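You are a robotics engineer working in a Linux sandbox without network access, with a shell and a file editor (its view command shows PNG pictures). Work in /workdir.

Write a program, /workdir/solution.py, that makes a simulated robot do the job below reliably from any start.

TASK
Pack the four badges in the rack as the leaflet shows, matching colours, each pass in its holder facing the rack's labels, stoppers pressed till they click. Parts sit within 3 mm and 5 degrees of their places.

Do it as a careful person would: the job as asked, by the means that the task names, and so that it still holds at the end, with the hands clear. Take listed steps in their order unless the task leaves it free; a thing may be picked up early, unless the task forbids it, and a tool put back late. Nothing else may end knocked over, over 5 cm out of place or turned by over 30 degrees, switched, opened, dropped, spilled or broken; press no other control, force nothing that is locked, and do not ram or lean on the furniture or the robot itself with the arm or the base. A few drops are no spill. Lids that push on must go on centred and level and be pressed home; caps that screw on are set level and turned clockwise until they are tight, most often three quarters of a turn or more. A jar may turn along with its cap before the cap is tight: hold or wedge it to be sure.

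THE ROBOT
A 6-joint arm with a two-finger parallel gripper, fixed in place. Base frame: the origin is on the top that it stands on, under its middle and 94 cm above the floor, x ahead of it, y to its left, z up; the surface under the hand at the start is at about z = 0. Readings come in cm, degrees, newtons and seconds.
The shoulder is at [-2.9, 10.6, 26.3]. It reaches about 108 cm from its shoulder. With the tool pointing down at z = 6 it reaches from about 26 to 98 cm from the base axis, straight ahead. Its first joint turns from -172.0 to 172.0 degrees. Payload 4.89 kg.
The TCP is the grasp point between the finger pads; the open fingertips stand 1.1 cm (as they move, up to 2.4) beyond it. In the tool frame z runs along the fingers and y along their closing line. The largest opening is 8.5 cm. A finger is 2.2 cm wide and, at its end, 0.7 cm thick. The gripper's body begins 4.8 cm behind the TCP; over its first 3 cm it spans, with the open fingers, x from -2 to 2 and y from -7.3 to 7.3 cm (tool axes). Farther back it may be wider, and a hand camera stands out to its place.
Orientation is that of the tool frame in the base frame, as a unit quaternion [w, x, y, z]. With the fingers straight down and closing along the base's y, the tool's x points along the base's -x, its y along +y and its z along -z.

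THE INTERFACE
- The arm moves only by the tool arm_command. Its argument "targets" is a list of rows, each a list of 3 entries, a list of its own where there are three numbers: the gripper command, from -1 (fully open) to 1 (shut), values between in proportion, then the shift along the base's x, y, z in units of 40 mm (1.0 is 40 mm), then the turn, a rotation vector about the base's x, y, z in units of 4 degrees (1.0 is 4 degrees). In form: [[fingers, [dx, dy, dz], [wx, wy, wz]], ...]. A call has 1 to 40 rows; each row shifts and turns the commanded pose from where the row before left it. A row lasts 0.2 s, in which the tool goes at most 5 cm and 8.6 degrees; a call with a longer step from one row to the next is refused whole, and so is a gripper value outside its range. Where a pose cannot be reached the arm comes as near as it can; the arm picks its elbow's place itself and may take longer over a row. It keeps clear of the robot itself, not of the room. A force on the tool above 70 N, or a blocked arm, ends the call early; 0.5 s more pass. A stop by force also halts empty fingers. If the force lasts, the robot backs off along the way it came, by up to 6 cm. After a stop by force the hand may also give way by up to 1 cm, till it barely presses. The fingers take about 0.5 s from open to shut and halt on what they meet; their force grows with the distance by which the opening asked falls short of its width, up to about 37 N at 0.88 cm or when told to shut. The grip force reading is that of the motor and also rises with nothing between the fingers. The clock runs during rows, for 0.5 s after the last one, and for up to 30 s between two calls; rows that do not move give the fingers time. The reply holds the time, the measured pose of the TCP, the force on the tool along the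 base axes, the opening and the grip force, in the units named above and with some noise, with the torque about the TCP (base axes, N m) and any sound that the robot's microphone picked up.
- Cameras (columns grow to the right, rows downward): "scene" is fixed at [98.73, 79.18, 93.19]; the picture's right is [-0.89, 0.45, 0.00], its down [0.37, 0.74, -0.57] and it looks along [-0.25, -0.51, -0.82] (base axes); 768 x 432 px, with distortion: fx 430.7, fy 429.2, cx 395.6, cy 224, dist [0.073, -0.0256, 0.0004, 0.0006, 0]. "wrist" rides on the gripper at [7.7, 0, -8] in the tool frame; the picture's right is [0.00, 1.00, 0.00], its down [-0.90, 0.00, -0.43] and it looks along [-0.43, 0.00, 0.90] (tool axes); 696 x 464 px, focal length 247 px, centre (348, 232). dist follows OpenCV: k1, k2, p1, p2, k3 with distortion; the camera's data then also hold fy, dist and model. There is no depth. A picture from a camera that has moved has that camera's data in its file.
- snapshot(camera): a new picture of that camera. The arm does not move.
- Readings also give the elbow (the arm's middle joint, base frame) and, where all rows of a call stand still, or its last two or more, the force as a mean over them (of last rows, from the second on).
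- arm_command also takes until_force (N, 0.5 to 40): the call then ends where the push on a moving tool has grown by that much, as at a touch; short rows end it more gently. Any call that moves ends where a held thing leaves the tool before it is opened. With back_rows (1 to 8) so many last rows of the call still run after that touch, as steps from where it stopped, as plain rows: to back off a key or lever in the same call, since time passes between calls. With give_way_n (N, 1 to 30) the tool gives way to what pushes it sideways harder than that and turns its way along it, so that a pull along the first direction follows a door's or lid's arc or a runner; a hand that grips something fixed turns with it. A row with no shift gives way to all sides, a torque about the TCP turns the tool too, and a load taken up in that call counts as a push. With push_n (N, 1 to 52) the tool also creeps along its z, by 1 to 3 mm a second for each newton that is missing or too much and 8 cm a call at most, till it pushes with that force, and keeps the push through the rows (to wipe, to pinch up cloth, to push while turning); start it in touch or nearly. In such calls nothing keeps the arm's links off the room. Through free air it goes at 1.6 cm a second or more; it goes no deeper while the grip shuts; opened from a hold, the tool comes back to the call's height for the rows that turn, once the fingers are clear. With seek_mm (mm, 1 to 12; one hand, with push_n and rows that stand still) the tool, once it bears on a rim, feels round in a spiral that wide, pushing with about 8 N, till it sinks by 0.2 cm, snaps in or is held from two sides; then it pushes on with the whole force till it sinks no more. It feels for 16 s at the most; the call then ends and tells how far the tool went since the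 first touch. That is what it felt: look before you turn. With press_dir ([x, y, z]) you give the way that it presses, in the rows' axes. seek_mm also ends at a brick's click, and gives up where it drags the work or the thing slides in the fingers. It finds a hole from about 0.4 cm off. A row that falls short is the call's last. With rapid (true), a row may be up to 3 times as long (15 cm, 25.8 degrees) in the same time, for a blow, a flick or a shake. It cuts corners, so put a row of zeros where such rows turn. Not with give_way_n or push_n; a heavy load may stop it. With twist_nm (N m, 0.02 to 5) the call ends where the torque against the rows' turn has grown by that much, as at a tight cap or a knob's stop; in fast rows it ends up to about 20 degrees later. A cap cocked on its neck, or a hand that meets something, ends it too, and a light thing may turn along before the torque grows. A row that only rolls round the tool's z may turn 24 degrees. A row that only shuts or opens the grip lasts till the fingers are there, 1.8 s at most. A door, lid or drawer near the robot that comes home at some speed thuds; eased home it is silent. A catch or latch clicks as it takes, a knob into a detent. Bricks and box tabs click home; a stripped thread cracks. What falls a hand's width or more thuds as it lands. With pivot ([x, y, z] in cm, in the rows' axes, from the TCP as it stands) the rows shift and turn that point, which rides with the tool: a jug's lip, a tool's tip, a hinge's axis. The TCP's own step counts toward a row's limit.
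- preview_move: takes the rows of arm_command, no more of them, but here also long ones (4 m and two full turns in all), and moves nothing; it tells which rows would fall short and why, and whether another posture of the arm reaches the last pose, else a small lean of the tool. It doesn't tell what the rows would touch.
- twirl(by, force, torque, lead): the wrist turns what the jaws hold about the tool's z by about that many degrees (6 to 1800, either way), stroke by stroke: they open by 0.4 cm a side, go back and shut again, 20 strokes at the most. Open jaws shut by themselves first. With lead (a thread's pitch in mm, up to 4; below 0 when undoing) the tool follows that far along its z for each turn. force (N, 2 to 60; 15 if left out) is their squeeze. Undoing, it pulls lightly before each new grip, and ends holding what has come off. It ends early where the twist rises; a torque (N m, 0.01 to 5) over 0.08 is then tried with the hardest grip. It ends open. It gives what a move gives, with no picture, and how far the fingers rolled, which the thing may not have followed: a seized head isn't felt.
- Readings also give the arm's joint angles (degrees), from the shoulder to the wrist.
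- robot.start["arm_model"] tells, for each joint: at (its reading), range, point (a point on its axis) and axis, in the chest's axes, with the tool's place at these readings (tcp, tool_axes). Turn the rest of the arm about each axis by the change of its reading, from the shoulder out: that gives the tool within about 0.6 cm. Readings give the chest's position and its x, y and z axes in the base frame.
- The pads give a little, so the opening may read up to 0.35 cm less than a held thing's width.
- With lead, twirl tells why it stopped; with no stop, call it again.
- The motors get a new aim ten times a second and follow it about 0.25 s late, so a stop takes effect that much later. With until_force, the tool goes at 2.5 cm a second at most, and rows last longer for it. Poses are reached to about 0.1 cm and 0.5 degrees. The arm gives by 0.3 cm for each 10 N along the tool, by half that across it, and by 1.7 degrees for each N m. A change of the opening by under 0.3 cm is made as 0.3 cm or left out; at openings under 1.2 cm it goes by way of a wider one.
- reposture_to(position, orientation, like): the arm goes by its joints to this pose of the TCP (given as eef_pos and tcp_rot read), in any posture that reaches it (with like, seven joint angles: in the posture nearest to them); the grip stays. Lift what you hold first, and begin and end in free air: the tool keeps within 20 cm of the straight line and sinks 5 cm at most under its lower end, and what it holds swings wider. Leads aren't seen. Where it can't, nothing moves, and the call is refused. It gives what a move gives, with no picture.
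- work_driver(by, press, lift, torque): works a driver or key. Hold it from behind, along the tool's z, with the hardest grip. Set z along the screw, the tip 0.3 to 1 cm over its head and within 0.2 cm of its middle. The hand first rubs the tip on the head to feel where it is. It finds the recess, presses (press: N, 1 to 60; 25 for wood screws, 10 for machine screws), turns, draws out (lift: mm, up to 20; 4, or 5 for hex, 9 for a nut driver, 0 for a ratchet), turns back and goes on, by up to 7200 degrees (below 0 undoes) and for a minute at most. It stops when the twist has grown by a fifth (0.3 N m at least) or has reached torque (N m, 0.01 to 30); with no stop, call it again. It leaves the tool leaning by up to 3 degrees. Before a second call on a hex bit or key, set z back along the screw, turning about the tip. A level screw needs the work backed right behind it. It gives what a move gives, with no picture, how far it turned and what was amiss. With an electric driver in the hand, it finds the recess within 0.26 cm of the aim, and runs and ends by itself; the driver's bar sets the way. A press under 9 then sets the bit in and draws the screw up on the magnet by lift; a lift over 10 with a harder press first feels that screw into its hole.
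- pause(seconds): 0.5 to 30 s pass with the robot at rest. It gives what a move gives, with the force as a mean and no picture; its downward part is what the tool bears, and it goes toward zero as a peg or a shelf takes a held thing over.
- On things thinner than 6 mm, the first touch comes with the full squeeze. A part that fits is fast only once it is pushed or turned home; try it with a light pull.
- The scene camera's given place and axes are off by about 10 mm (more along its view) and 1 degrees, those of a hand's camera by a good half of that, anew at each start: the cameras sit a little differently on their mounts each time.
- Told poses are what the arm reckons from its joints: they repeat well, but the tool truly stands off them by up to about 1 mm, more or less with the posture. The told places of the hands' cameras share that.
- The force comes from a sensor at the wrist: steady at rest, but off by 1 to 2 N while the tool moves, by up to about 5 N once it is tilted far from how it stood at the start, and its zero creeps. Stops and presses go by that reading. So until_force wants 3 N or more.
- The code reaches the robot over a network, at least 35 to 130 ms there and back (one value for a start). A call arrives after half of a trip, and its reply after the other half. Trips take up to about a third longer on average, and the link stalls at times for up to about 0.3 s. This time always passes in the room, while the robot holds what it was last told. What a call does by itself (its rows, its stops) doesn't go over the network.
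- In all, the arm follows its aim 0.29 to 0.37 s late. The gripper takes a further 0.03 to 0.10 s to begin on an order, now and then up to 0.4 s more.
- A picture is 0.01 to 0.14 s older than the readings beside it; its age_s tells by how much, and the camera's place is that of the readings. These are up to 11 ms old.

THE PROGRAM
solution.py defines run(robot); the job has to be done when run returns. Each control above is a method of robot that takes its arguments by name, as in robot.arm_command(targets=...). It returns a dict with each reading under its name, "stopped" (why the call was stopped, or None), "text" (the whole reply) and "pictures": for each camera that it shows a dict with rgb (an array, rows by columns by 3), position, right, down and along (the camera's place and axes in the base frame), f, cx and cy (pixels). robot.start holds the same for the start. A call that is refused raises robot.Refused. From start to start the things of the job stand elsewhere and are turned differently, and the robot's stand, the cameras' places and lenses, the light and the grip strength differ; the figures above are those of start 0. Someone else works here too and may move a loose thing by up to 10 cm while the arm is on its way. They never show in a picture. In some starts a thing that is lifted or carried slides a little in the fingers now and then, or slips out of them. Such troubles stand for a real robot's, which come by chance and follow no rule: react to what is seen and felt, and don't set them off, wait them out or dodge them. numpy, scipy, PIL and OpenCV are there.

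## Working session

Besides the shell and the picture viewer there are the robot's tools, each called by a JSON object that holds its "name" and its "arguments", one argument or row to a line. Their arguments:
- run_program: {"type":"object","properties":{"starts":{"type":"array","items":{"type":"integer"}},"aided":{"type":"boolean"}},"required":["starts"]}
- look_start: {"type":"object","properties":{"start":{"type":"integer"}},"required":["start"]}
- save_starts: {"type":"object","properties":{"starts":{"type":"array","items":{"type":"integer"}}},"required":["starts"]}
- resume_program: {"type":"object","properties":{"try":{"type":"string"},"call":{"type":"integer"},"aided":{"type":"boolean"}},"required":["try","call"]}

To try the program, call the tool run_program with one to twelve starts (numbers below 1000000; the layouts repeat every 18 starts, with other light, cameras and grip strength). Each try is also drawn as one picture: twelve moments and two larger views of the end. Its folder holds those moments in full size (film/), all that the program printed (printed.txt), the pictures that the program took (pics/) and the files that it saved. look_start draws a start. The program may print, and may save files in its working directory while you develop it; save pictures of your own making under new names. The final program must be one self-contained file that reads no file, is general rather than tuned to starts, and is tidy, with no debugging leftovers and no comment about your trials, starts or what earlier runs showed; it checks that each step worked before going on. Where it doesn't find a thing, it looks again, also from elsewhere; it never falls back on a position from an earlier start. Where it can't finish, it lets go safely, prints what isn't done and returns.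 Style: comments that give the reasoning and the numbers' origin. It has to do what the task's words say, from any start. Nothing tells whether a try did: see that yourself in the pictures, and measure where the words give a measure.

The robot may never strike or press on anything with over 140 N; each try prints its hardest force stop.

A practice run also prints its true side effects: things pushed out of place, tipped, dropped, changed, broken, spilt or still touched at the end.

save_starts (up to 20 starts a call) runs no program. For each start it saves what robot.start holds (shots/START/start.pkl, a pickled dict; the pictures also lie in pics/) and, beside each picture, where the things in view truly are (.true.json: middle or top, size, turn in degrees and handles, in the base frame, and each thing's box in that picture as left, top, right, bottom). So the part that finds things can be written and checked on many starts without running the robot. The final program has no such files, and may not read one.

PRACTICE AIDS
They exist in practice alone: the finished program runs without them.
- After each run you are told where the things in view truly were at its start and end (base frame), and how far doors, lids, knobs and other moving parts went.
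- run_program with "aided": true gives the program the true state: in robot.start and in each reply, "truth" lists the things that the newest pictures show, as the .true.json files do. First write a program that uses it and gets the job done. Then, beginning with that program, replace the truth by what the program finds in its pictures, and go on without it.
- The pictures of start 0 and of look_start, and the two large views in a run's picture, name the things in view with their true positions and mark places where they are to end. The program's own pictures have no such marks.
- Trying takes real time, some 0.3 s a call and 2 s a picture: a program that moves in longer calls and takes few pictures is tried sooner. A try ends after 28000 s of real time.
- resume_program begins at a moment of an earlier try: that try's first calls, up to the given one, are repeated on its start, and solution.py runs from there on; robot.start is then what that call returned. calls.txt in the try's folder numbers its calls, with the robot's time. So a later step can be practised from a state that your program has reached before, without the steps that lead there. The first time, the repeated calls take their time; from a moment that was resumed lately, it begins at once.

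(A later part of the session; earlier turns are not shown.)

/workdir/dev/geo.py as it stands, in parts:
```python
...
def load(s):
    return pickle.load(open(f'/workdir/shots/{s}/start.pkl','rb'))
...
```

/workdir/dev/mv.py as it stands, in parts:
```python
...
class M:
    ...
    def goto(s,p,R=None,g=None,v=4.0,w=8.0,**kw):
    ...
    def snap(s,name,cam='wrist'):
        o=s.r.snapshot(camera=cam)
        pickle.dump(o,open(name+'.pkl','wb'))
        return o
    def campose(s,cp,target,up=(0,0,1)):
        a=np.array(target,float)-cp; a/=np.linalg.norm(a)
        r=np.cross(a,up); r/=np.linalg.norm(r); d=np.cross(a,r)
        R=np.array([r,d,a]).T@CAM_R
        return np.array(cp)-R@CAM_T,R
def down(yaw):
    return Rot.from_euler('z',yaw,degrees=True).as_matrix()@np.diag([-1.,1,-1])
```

{"name": "run_program", "arguments": {
  "starts": [4],
  "aided": true
}}

```text
start 4: the program ran to its end; ended at 18 s after 17 calls; force stops 0; side effects: none; picture: runs/003_start4/film.png
truly, at the start (base frame, cm): clear badge sleeve middle [92.2, -14.4, 6.8], turned 157.0 degrees; orange lanyard bundle middle [15.7, -40.4, 6.2], turned 166.0 degrees; visitor pass middle [27.7, -32.0, 5.3], turned -180.0 degrees; clear badge sleeve middle [82.4, -10.2, 6.8], turned 157.0 degrees; black lanyard bundle middle [17.8, -32.2, 6.2], turned 166.0 degrees; staff pass middle [27.7, -38.0, 5.3], turned -180.0 degrees; clear badge sleeve middle [89.2, -21.4, 6.8], turned 157.0 degrees; blue lanyard bundle middle [6.4, -38.0, 6.2], turned 166.0 degrees; contractor pass middle [35.3, -32.0, 5.3], turned -180.0 degrees; clear badge sleeve middle [79.4, -17.2, 6.8], turned 157.0 degrees; green lanyard bundle middle [8.5, -29.8, 6.2], turned 166.0 degrees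; press pass middle [35.3, -37.8, 5.3], turned -180.0 degrees; sleeve stopper middle [59.7, -36.2, 0.9], turned -20.0 degrees; sleeve stopper middle [85.1, -37.8, 0.9], turned 131.0 degrees; sleeve stopper middle [72.6, -34.6, 0.9], turned 36.0 degrees; sleeve stopper middle [48.8, -32.9, 0.9], turned -12.0 degrees
truly, at the end (base frame, cm): clear badge sleeve middle [92.2, -14.4, 6.8], turned 157.0 degrees; orange lanyard bundle middle [15.7, -40.4, 6.2], turned 166.0 degrees; visitor pass middle [27.7, -32.0, 5.3], turned -180.0 degrees; clear badge sleeve middle [82.4, -10.2, 6.8], turned 157.0 degrees; black lanyard bundle middle [17.8, -32.2, 6.2], turned 166.0 degrees; staff pass middle [27.7, -38.0, 5.3], turned -180.0 degrees; clear badge sleeve middle [89.2, -21.4, 6.8], turned 157.0 degrees; blue lanyard bundle middle [6.4, -38.0, 6.2], turned 166.0 degrees; contractor pass middle [35.3, -32.0, 5.3], turned -180.0 degrees; clear badge sleeve middle [79.4, -17.2, 6.8], turned 157.0 degrees; green lanyard bundle middle [8.5, -29.8, 6.2], turned 166.0 degrees; press pass middle [35.3, -37.8, 5.3], turned -180.0 degrees; sleeve stopper middle [59.7, -36.2, 0.9], turned -20.0 degrees; sleeve stopper middle [85.1, -37.8, 0.9], turned 131.0 degrees; sleeve stopper middle [72.6, -34.6, 0.9], turned 36.0 degrees; sleeve stopper middle [48.8, -32.9, 0.9], turned -12.0 degrees
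': 'press pass', 'centre': [35.3, -37.8, 5.3], 'size': [5.4, 0.1, 8.6], 'yaw': -180.0, 'tilt': 2, 'foot_top_z': [1.0, 9.6]}, {'name': 'sleeve stopper', 'centre': [59.7, -36.2, 0.9], 'size': [8.4, 2.1, 1.7], 'yaw': -20.0, 'tilt': 0, 'foot_top_z': [0.0, 1.7]}, {'name': 'sleeve stopper', 'centre': [85.1, -37.8, 0.9], 'size': [8.4, 2.1, 1.7], 'yaw': 131.0, 'tilt': 0, 'foot_top_z': [0.0, 1.7]}, {'name': 'sleeve stopper', 'centre': [72.6, -34.6, 0.9], 'size': [8.4, 2.1, 1.7], 'yaw': 36.0, 'tilt': 0, 'foot_top_z': [0.0, 1.7]}, {'name': 'sleeve stopper', 'centre': [48.8, -32.9, 0.9], 'size': [8.4, 2.1, 1.7], 'yaw': -12.0, 'tilt': 0, 'foot_top_z': [0.0, 1.7]}]
goto [ 45 -25  32] -> [45.03, -25.02, 32.02] None [-49.6, -3.8, 0.0, 112.4, 108.6, 89.9, 40.5] [-0.3, -0.4, 0.5] 8.51 3.1
clock: 3.1
eef_pos: [45.03, -25.02, 32.02]
tcp_rot: [0.0, 0.707, 0.707, 0.001]
wrist_force: [-0.3, -0.4, 0.5]
ft_torque: [0.05, -0.06, 0.0]
width: 8.51
grasp_force: 0.1
joint angles: [-49.6, -3.8, 0.0, 112.4, 108.6, 89.9, 40.5]
elbow: [4.69, 2.58, 68.71]
joints allow a turn about the tool's z of: [130.0, -210.0]
chest position: [-0.02, -0.02, 26.31]
chest axes: [[1.0, 0.0, 0.0], [0.0, 1.0, 0.0], [0.0, 0.0, 1.0]]
dict_keys(['stopped', 'text', 'clock', 'eef_pos', 'tcp_rot', 'wrist_force', 'ft_torque', 'width', 'grasp_force', 'joint angles', 'elbow', "joints allow a turn about the tool's z of", 'chest position', 'chest axes', 'truth', 'pictures']) dict_keys([])
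goto [ 48.99 -39.37  18.83] -> [47.99, -35.73, 22.11] None [-30.6, 32.0, 0.0, 115.2, 151.2, 160.6, -67.0] [-0.7, 1.7, -0.6] 8.51 7.5
goto [ 35.8  -49.97  17.44] -> [47.99, -35.73, 22.1] None [-30.5, 32.0, 0.0, 115.2, 151.3, 160.6, -66.9] [-0.7, 1.7, -0.5] 8.51 8.6
goto [ 48.8  -49.97  17.44] -> [47.99, -35.73, 22.1] None [-30.5, 32.0, 0.0, 115.2, 151.3, 160.6, -66.9] [-0.7, 1.8, -0.4] 8.51 9.6
goto [ 60.8  -49.97  17.44] -> [47.99, -35.73, 22.1] None [-30.5, 32.0, 0.0, 115.2, 151.3, 160.6, -66.9] [-0.9, 1.8, -0.5] 8.51 10.6
goto [ 48.6  -43.17  11.79] -> [47.99, -35.73, 22.1] None [-30.5, 32.0, 0.0, 115.2, 151.3, 160.6, -66.9] [-0.6, 1.7, -0.5] 8.51 11.6
goto [ 36.6  -43.17  11.79] -> [47.99, -35.73, 22.1] None [-30.5, 32.0, 0.0, 115.2, 151.3, 160.6, -66.9] [-0.9, 1.7, -0.6] 8.51 12.7
goto [ 60.6  -43.17  11.79] -> [47.99, -35.73, 22.1] None [-30.5, 32.0, 0.0, 115.2, 151.3, 160.6, -66.9] [-0.7, 1.5, -0.7] 8.51 13.7
goto [ 45 -25  32] -> [44.95, -25.01, 31.93] None [-49.4, -3.7, 0.0, 112.4, 108.5, 90.2, 40.8] [0.2, -0.2, 0.0] 8.51 17.9
```

```bash
cd /workdir && ls -R runs/003_start4 | head -50; cat runs/003_start4/calls.txt | cut -c1-200
```

```text
runs/003_start4:
a0.pkl
calls.txt
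film
film.png
leaf0.pkl
leaf1.pkl
leaf2.pkl
leaf3.pkl
leaf4.pkl
leaf5.pkl
leaf6.pkl
pics
printed.txt
solution.py

runs/003_start4/film:
00_0s.png
01_0s.png
02_8s.png
03_8s.png
04_8s.png
05_13s.png
06_13s.png
07_18s.png
08_18s.png
09_18s.png
10_18s.png
11_18s.png

runs/003_start4/pics:
000_scene.json
000_scene.png
000_wrist.json
000_wrist.png
002_wrist.json
002_wrist.png
005_wrist.json
005_wrist.png
007_wrist.json
007_wrist.png
009_wrist.json
009_wrist.png
011_wrist.json
011_wrist.png
013_wrist.json
013_wrist.png
016_wrist.json
016_wrist.png
018_wrist.json
1 3.1 s arm_command
2 3.2 s snapshot
3 7.5 s arm_command
4 7.6 s snapshot
5 8.6 s arm_command
6 8.6 s snapshot
7 9.6 s arm_command
8 9.6 s snapshot
9 10.6 s arm_command
10 10.7 s snapshot
11 11.6 s arm_command
12 11.7 s snapshot
13 12.7 s arm_command
14 12.7 s snapshot
15 13.7 s arm_command
16 13.8 s snapshot
17 17.9 s arm_command
```

View /workdir/runs/003_start4/film.png

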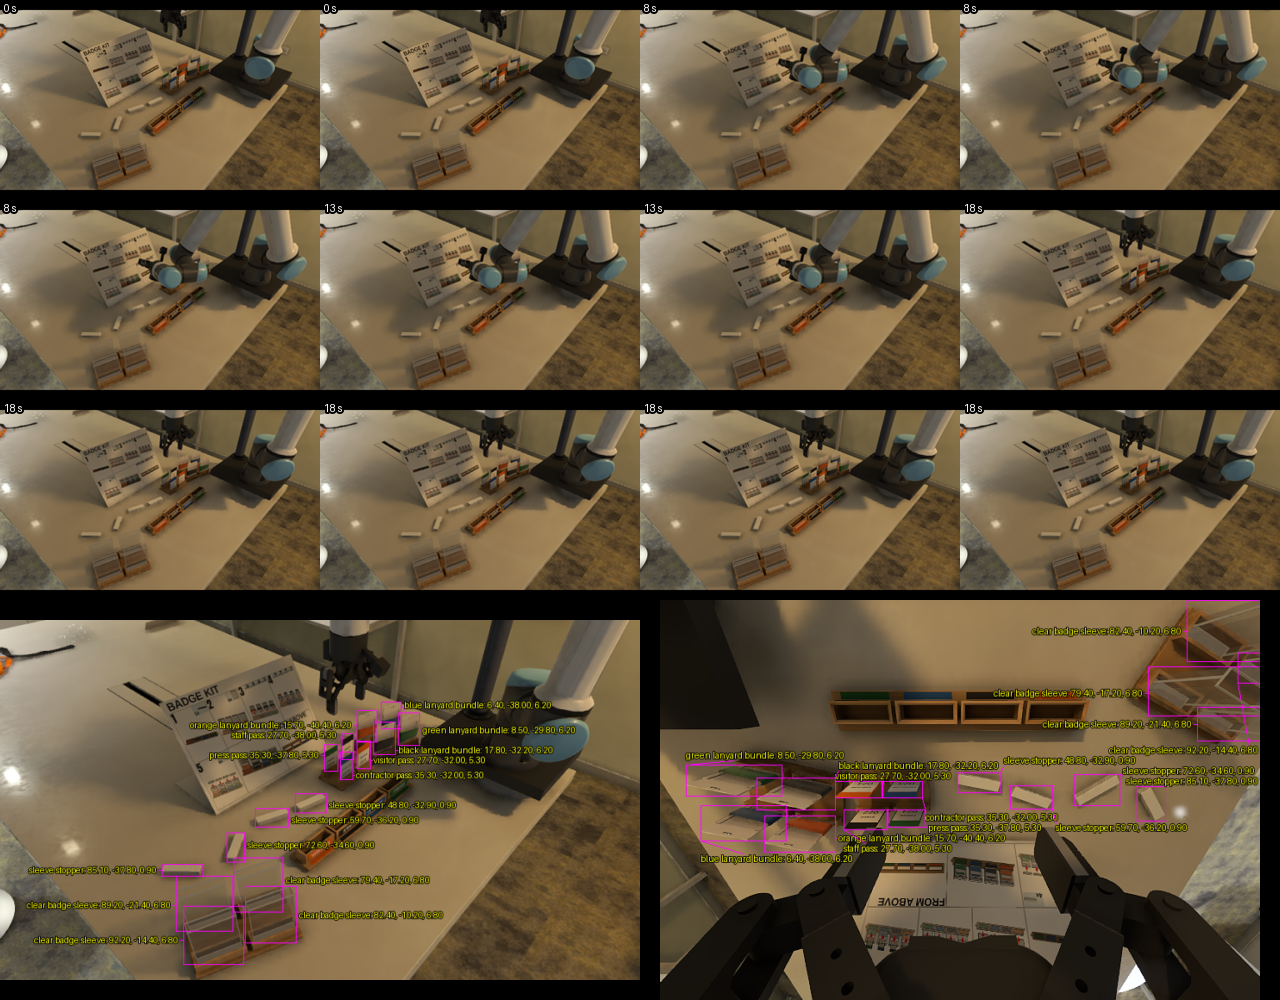

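```bash
cd /workdir && python3 -c "
import cv2
a=cv2.imread('runs/003_start4/pics/005_wrist.png'); b=cv2.imread('runs/003_start4/pics/002_wrist.png')
cv2.imwrite('v/a.png',cv2.resize(a,None,fx=2.5,fy=2.5,interpolation=cv2.INTER_CUBIC))
cv2.imwrite('v/b.png',cv2.resize(b,None,fx=2.5,fy=2.5,interpolation=cv2.INTER_CUBIC))"
```

```text
(no output)
```

View /workdir/v/a.png

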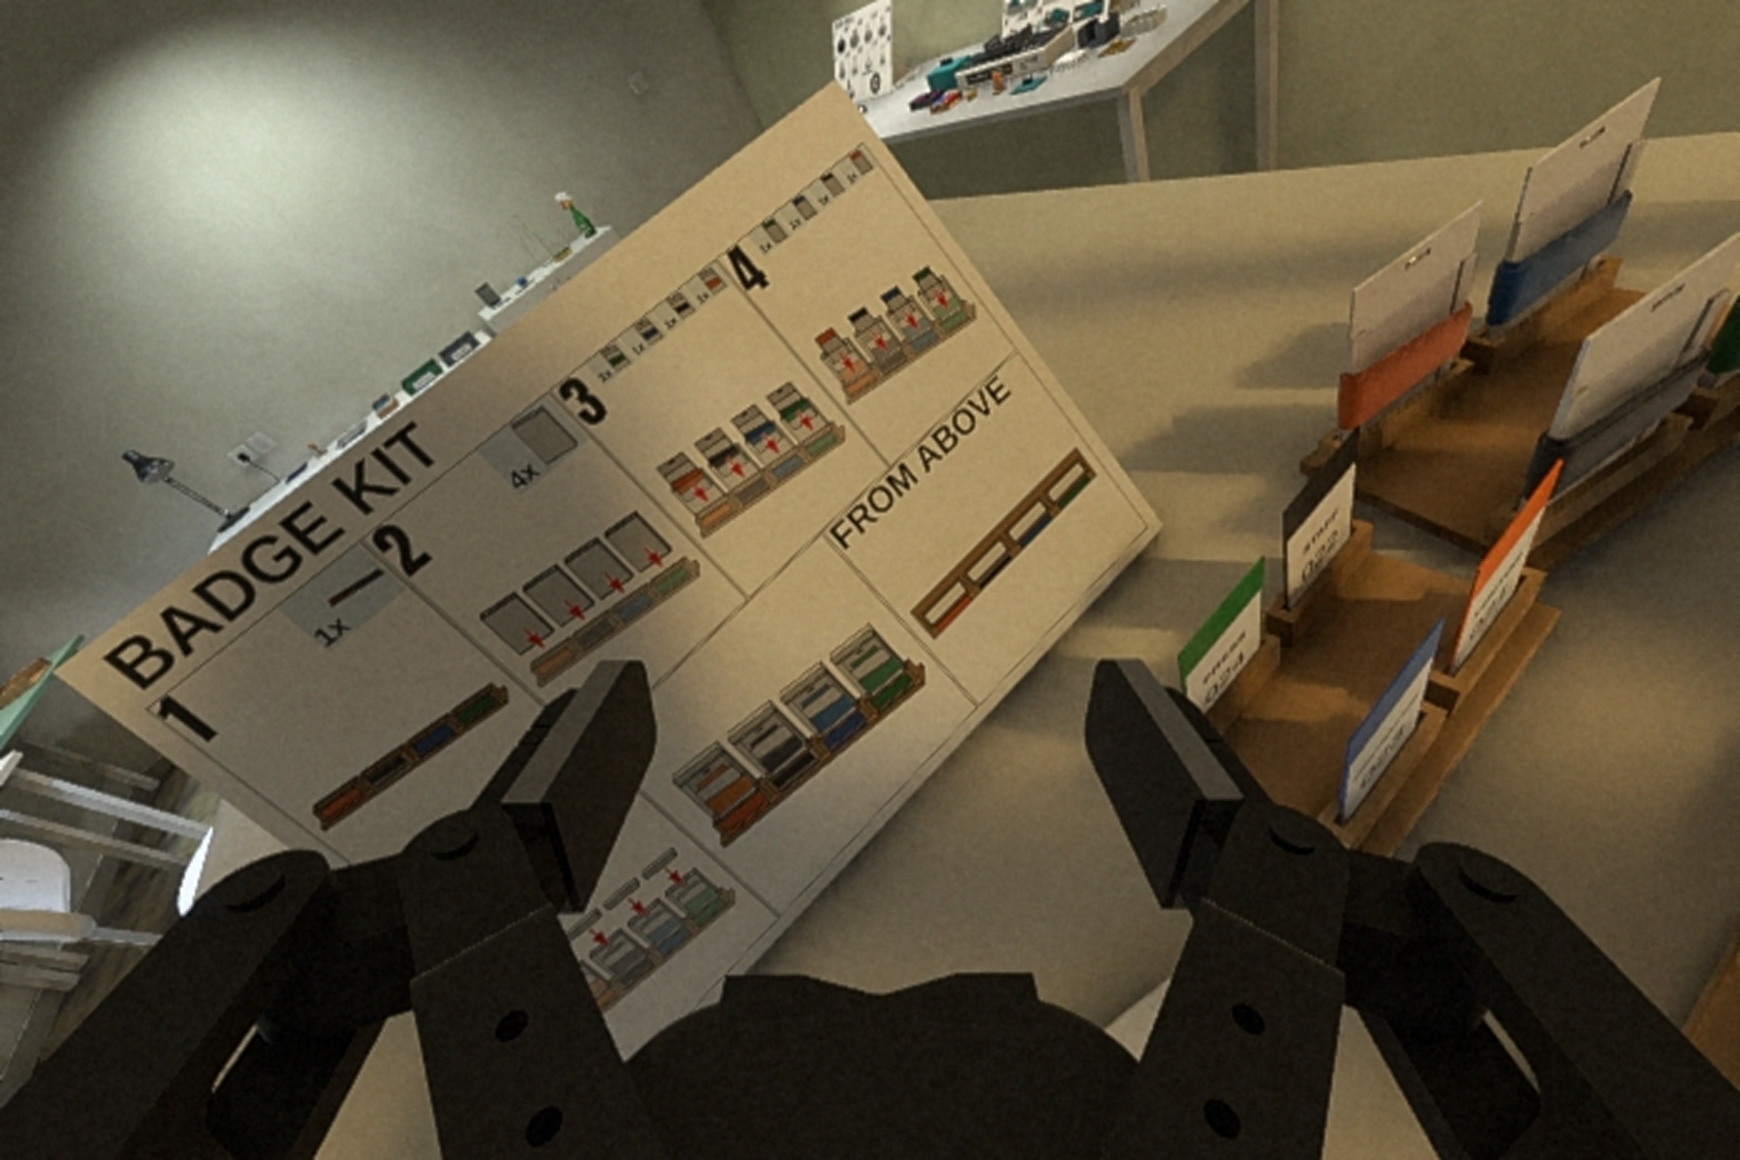

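View /workdir/v/b.png

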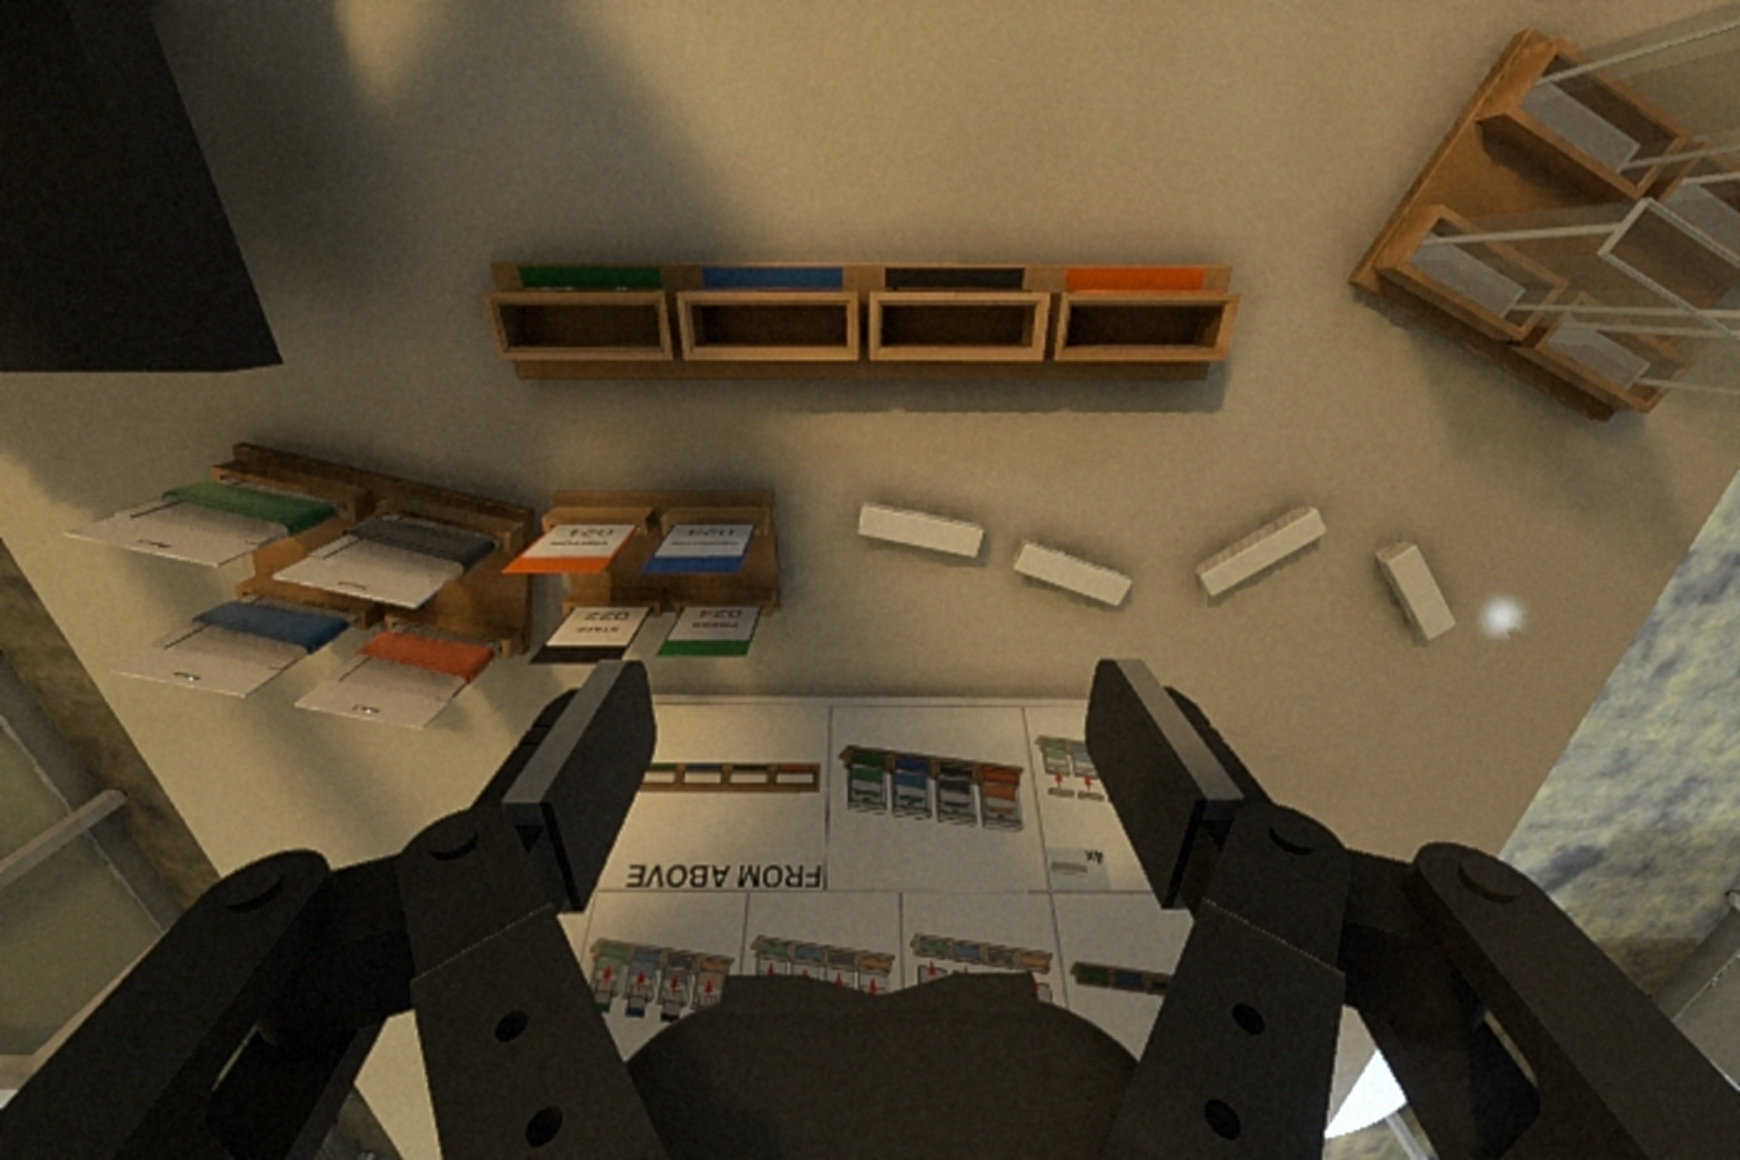

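```bash
cd /workdir && cat dev/mv.py > solution.py && cat >> solution.py <<'EOF'
def run(robot):
    m=M(robot)
    up=np.array([0,-0.53,0.85]); n=np.array([0.02,0.85,0.53])
    b=np.array([48.6,-48.2,0])
    m.goto([45,-25,32],down(-90))
    for i,(dx,h,dist) in enumerate([(-14,19,15),(-4,19,15),(7,19,15),(14,8,17),(1,8,17),(-10,10,18)]):
        t=b+np.array([dx,0,0])+up*h
        nn=n.copy()
        if h<11: nn=np.array([0,0.66,0.75])
        cp=t+nn*dist
        p,R=m.campose(cp,t,up=(0,0,-1))
        m.goto(p,R)
        m.snap(f'leaf{i}')
    m.goto([45,-25,32],down(-90))
    # rack
    m.goto([40,-26,12],down(-90)); m.snap('rack0')
    m.goto([40,-18,10],down(-90)); m.snap('rack1')
    m.goto([40,-18,20],down(-90))
    m.goto([45,-20,20],down(0)); m.goto([45,-20,10],down(0)); m.snap('rack2')
    m.goto([56,-34,12],down(-90)); m.goto([59.7,-36,6],down(-110)); m.snap('stop0')
    m.goto([59.7,-31,4],down(-110)); m.snap('stop1')
    m.goto([59.7,-31,24],down(-110))
    m.goto([82.4,-10.2,24],down(-23)); m.snap('sl0')
    m.goto([82.4,-10.2,15.5],down(-23)); m.snap('sl1')
    m.goto([82.4,-10.2,15.5],down(-113)); m.snap('sl2')
    m.goto([82.4,-10.2,25],down(-113))
    m.goto([35.3,-32,25],down(-90))
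    m.goto([35.3,-32,13],down(-90)); m.snap('pass0')
    m.goto([35.3,-32,13],down(0)); m.snap('pass1')
    m.goto([35.3,-32,20],down(-90))
    m.goto([17.8,-32.2,20],down(-104));m.snap('b0')
    m.goto([17.8,-32.2,14],down(-104));m.snap('b1')
    m.goto([15.7,-40.4,14],down(-104));m.snap('b2')
    m.goto([15.7,-40.4,14],down(-14));m.snap('b3')
    m.goto([19.7,-41.4,14],down(-14));m.snap('b4')
    m.goto([23,-42.2,14],down(-14));m.snap('b5')
    m.goto([20,-35.4,20],down(-14))
EOF
```

```text
(no output)
```

{"name": "run_program", "arguments": {
  "starts": [4],
  "aided": true
}}

```text
start 4: the program ran to its end; ended at 64 s after 54 calls; force stops 0; side effects: none; picture: runs/004_start4/film.png
truly, at the start (base frame, cm): clear badge sleeve middle [92.2, -14.4, 6.8], turned 157.0 degrees; orange lanyard bundle middle [15.7, -40.4, 6.2], turned 166.0 degrees; visitor pass middle [27.7, -32.0, 5.3], turned -180.0 degrees; clear badge sleeve middle [82.4, -10.2, 6.8], turned 157.0 degrees; black lanyard bundle middle [17.8, -32.2, 6.2], turned 166.0 degrees; staff pass middle [27.7, -38.0, 5.3], turned -180.0 degrees; clear badge sleeve middle [89.2, -21.4, 6.8], turned 157.0 degrees; blue lanyard bundle middle [6.4, -38.0, 6.2], turned 166.0 degrees; contractor pass middle [35.3, -32.0, 5.3], turned -180.0 degrees; clear badge sleeve middle [79.4, -17.2, 6.8], turned 157.0 degrees; green lanyard bundle middle [8.5, -29.8, 6.2], turned 166.0 degrees; press pass middle [35.3, -37.8, 5.3], turned -180.0 degrees; sleeve stopper middle [59.7, -36.2, 0.9], turned -20.0 degrees; sleeve stopper middle [85.1, -37.8, 0.9], turned 131.0 degrees; sleeve stopper middle [72.6, -34.6, 0.9], turned 36.0 degrees; sleeve stopper middle [48.8, -32.9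, 0.9], turned -12.0 degrees
truly, at the end (base frame, cm): clear badge sleeve middle [92.2, -14.4, 6.8], turned 157.0 degrees; orange lanyard bundle middle [15.7, -40.4, 6.2], turned 166.0 degrees; visitor pass middle [27.7, -32.0, 5.3], turned -180.0 degrees; clear badge sleeve middle [82.4, -10.2, 6.8], turned 157.0 degrees; black lanyard bundle middle [17.8, -32.2, 6.2], turned 166.0 degrees; staff pass middle [27.7, -38.0, 5.3], turned -180.0 degrees; clear badge sleeve middle [89.2, -21.4, 6.8], turned 157.0 degrees; blue lanyard bundle middle [6.4, -38.0, 6.2], turned 166.0 degrees; contractor pass middle [35.3, -32.0, 5.3], turned -180.0 degrees; clear badge sleeve middle [79.4, -17.2, 6.8], turned 157.0 degrees; green lanyard bundle middle [8.5, -29.8, 6.2], turned 166.0 degrees; press pass middle [35.3, -37.8, 5.3], turned -180.0 degrees; sleeve stopper middle [59.7, -36.2, 0.9], turned -20.0 degrees; sleeve stopper middle [85.1, -37.8, 0.9], turned 131.0 degrees; sleeve stopper middle [72.6, -34.6, 0.9], turned 36.0 degrees; sleeve stopper middle [48.8, -32.9, 0.9], turned -12.0 degrees
0, 10.01] None [-45.0, 14.8, 0.0, 133.2, 148.2, 89.8, -45.3] [0.2, 0.4, 0.1] 8.51 24.6
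goto [ 56 -34  12] -> [55.95, -34.02, 12.03] None [-47.0, 29.2, 0.0, 104.5, 133.4, 90.2, 42.9] [0.2, -0.1, 0.2] 8.51 27.8
goto [ 59.7 -36.    6. ] -> [59.7, -36.06, 5.99] None [-45.9, 39.2, 0.0, 98.7, 138.2, 89.9, 64.2] [0.1, -0.4, 0.2] 8.51 29.1
goto [ 59.7 -31.    4. ] -> [59.69, -30.96, 4.0] None [-42.5, 39.0, 0.0, 103.5, 142.3, 89.9, 67.6] [-0.5, -0.1, 0.5] 8.51 30.4
goto [ 59.7 -31.   24. ] -> [59.68, -31.0, 24.0] None [-42.6, 21.4, 0.0, 95.4, 116.8, 89.8, 67.5] [-0.2, 0.0, -0.5] 8.51 32.4
goto [ 82.4 -10.2  24. ] -> [82.45, -10.21, 24.0] None [-17.7, 41.4, 0.0, 63.3, 104.5, 89.9, 5.1] [-0.7, 0.1, 0.1] 8.51 35.3
goto [ 82.4 -10.2  15.5] -> [82.42, -10.23, 15.54] None [-17.6, 45.4, 0.0, 69.5, 115.1, 90.1, 5.3] [0.0, -0.1, 0.4] 8.51 36.7
goto [ 82.4 -10.2  15.5] -> [82.47, -10.24, 15.53] None [-17.5, 45.6, 0.0, 69.0, 114.6, 90.3, 95.7] [-0.4, 0.1, -0.1] 8.51 39.9
goto [ 82.4 -10.2  25. ] -> [82.36, -10.15, 25.02] None [-17.7, 40.7, 0.0, 63.1, 103.9, 89.7, 95.0] [-0.1, -0.4, -0.1] 8.51 41.4
goto [ 35.3 -32.   25. ] -> [35.25, -32.03, 24.98] None [-65.6, -3.7, 0.0, 123.7, 120.1, 90.0, 24.6] [0.2, -0.2, -0.2] 8.51 44.7
goto [ 35.3 -32.   13. ] -> [35.31, -32.04, 13.06] None [-65.4, 9.8, 0.0, 132.3, 142.1, 90.2, 24.9] [0.3, 0.0, 0.3] 8.51 46.0
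goto [ 35.3 -32.   13. ] -> [35.34, -32.02, 12.96] None [-65.6, 9.9, 0.0, 132.4, 142.4, 89.8, -65.7] [0.0, -0.2, 0.7] 8.51 49.2
goto [ 35.3 -32.   20. ] -> [35.32, -32.0, 19.97] None [-65.6, 1.0, 0.0, 128.0, 129.0, 89.8, 24.3] [-0.2, 0.0, -0.4] 8.51 52.5
goto [ 17.8 -32.2  20. ] -> [17.84, -32.16, 20.02] None [-92.8, -13.4, 0.0, 140.1, 126.6, 90.0, 11.4] [0.6, 0.3, -0.2] 8.51 54.4
goto [ 17.8 -32.2  14. ] -> [17.85, -32.22, 14.04] None [-92.8, -4.2, 0.0, 145.0, 140.7, 89.9, 11.4] [0.1, -0.1, 0.2] 8.51 55.6
goto [ 15.7 -40.4  14. ] -> [15.65, -40.44, 13.99] None [-95.4, 6.2, 0.0, 134.5, 140.5, 89.9, 8.2] [0.0, 0.0, -0.3] 8.51 57.0
goto [ 15.7 -40.4  14. ] -> [15.66, -40.46, 13.97] None [-95.6, 6.1, 0.0, 134.7, 140.9, 89.7, -81.4] [-0.1, -0.1, 0.1] 8.51 60.2
goto [ 19.7 -41.4  14. ] -> [19.7, -41.38, 13.96] None [-89.6, 8.6, 0.0, 131.6, 140.3, 90.0, -75.7] [-0.2, 0.5, 0.1] 8.51 61.4
goto [ 23.  -42.2  14. ] -> [22.98, -42.22, 14.06] None [-85.2, 10.9, 0.0, 128.6, 139.4, 90.1, -71.2] [0.2, 0.1, -0.3] 8.51 62.5
goto [ 20.  -35.4  20. ] -> [20.0, -35.41, 19.97] None [-89.1, -7.0, 0.0, 135.4, 128.6, 89.8, -75.2] [0.0, 0.0, 0.0] 8.51 63.9
```

```bash
cd /workdir && cat > dev/show.py <<'EOF'
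import sys,pickle,cv2,numpy as np
def img(f,cam='wrist'):
    if f.endswith('.png'): return cv2.imread(f)
    o=pickle.load(open(f,'rb')); return o['pictures'][cam]['rgb'][:,:,::-1].copy()
def bright(a,g=0.7):
    a=a.astype(np.float32); a=a/np.percentile(a,99.5); return (np.clip(a,0,1)**g*255).astype(np.uint8)
def mont(ims,cols,out,sc=1,crop=None,rot=False):
    L=[]
    for a in ims:
        if crop: a=a[crop[1]:crop[3],crop[0]:crop[2]]
        if rot: a=a[::-1,::-1]
        L.append(cv2.resize(bright(a),None,fx=sc,fy=sc,interpolation=cv2.INTER_CUBIC))
    while len(L)%cols: L.append(L[0]*0)
    cv2.imwrite(out,np.vstack([np.hstack(L[i:i+cols]) for i in range(0,len(L),cols)]))
EOF
cd dev; python3 -c "
from show import *
d='../runs/004_start4/'
mont([img(d+f'leaf{i}.pkl') for i in range(6)],3,'../v/a.png',2,(200,100,500,380),True)
mont([img(d+f'{i}.pkl') for i in 'b0 b1 b2 b3 b4 b5'.split()],2,'../v/b.png',2,(120,100,580,400))
mont([img(d+f'{i}.pkl') for i in 'rack0 rack1 rack2 stop0 stop1 pass0'.split()],2,'../v/c.png',1.4,(0,0,696,400))
mont([img(d+f'{i}.pkl') for i in 'sl0 sl1 sl2 pass1'.split()],2,'../v/d.png',1.4,(0,0,696,400))
"
```

```text
(no output)
```

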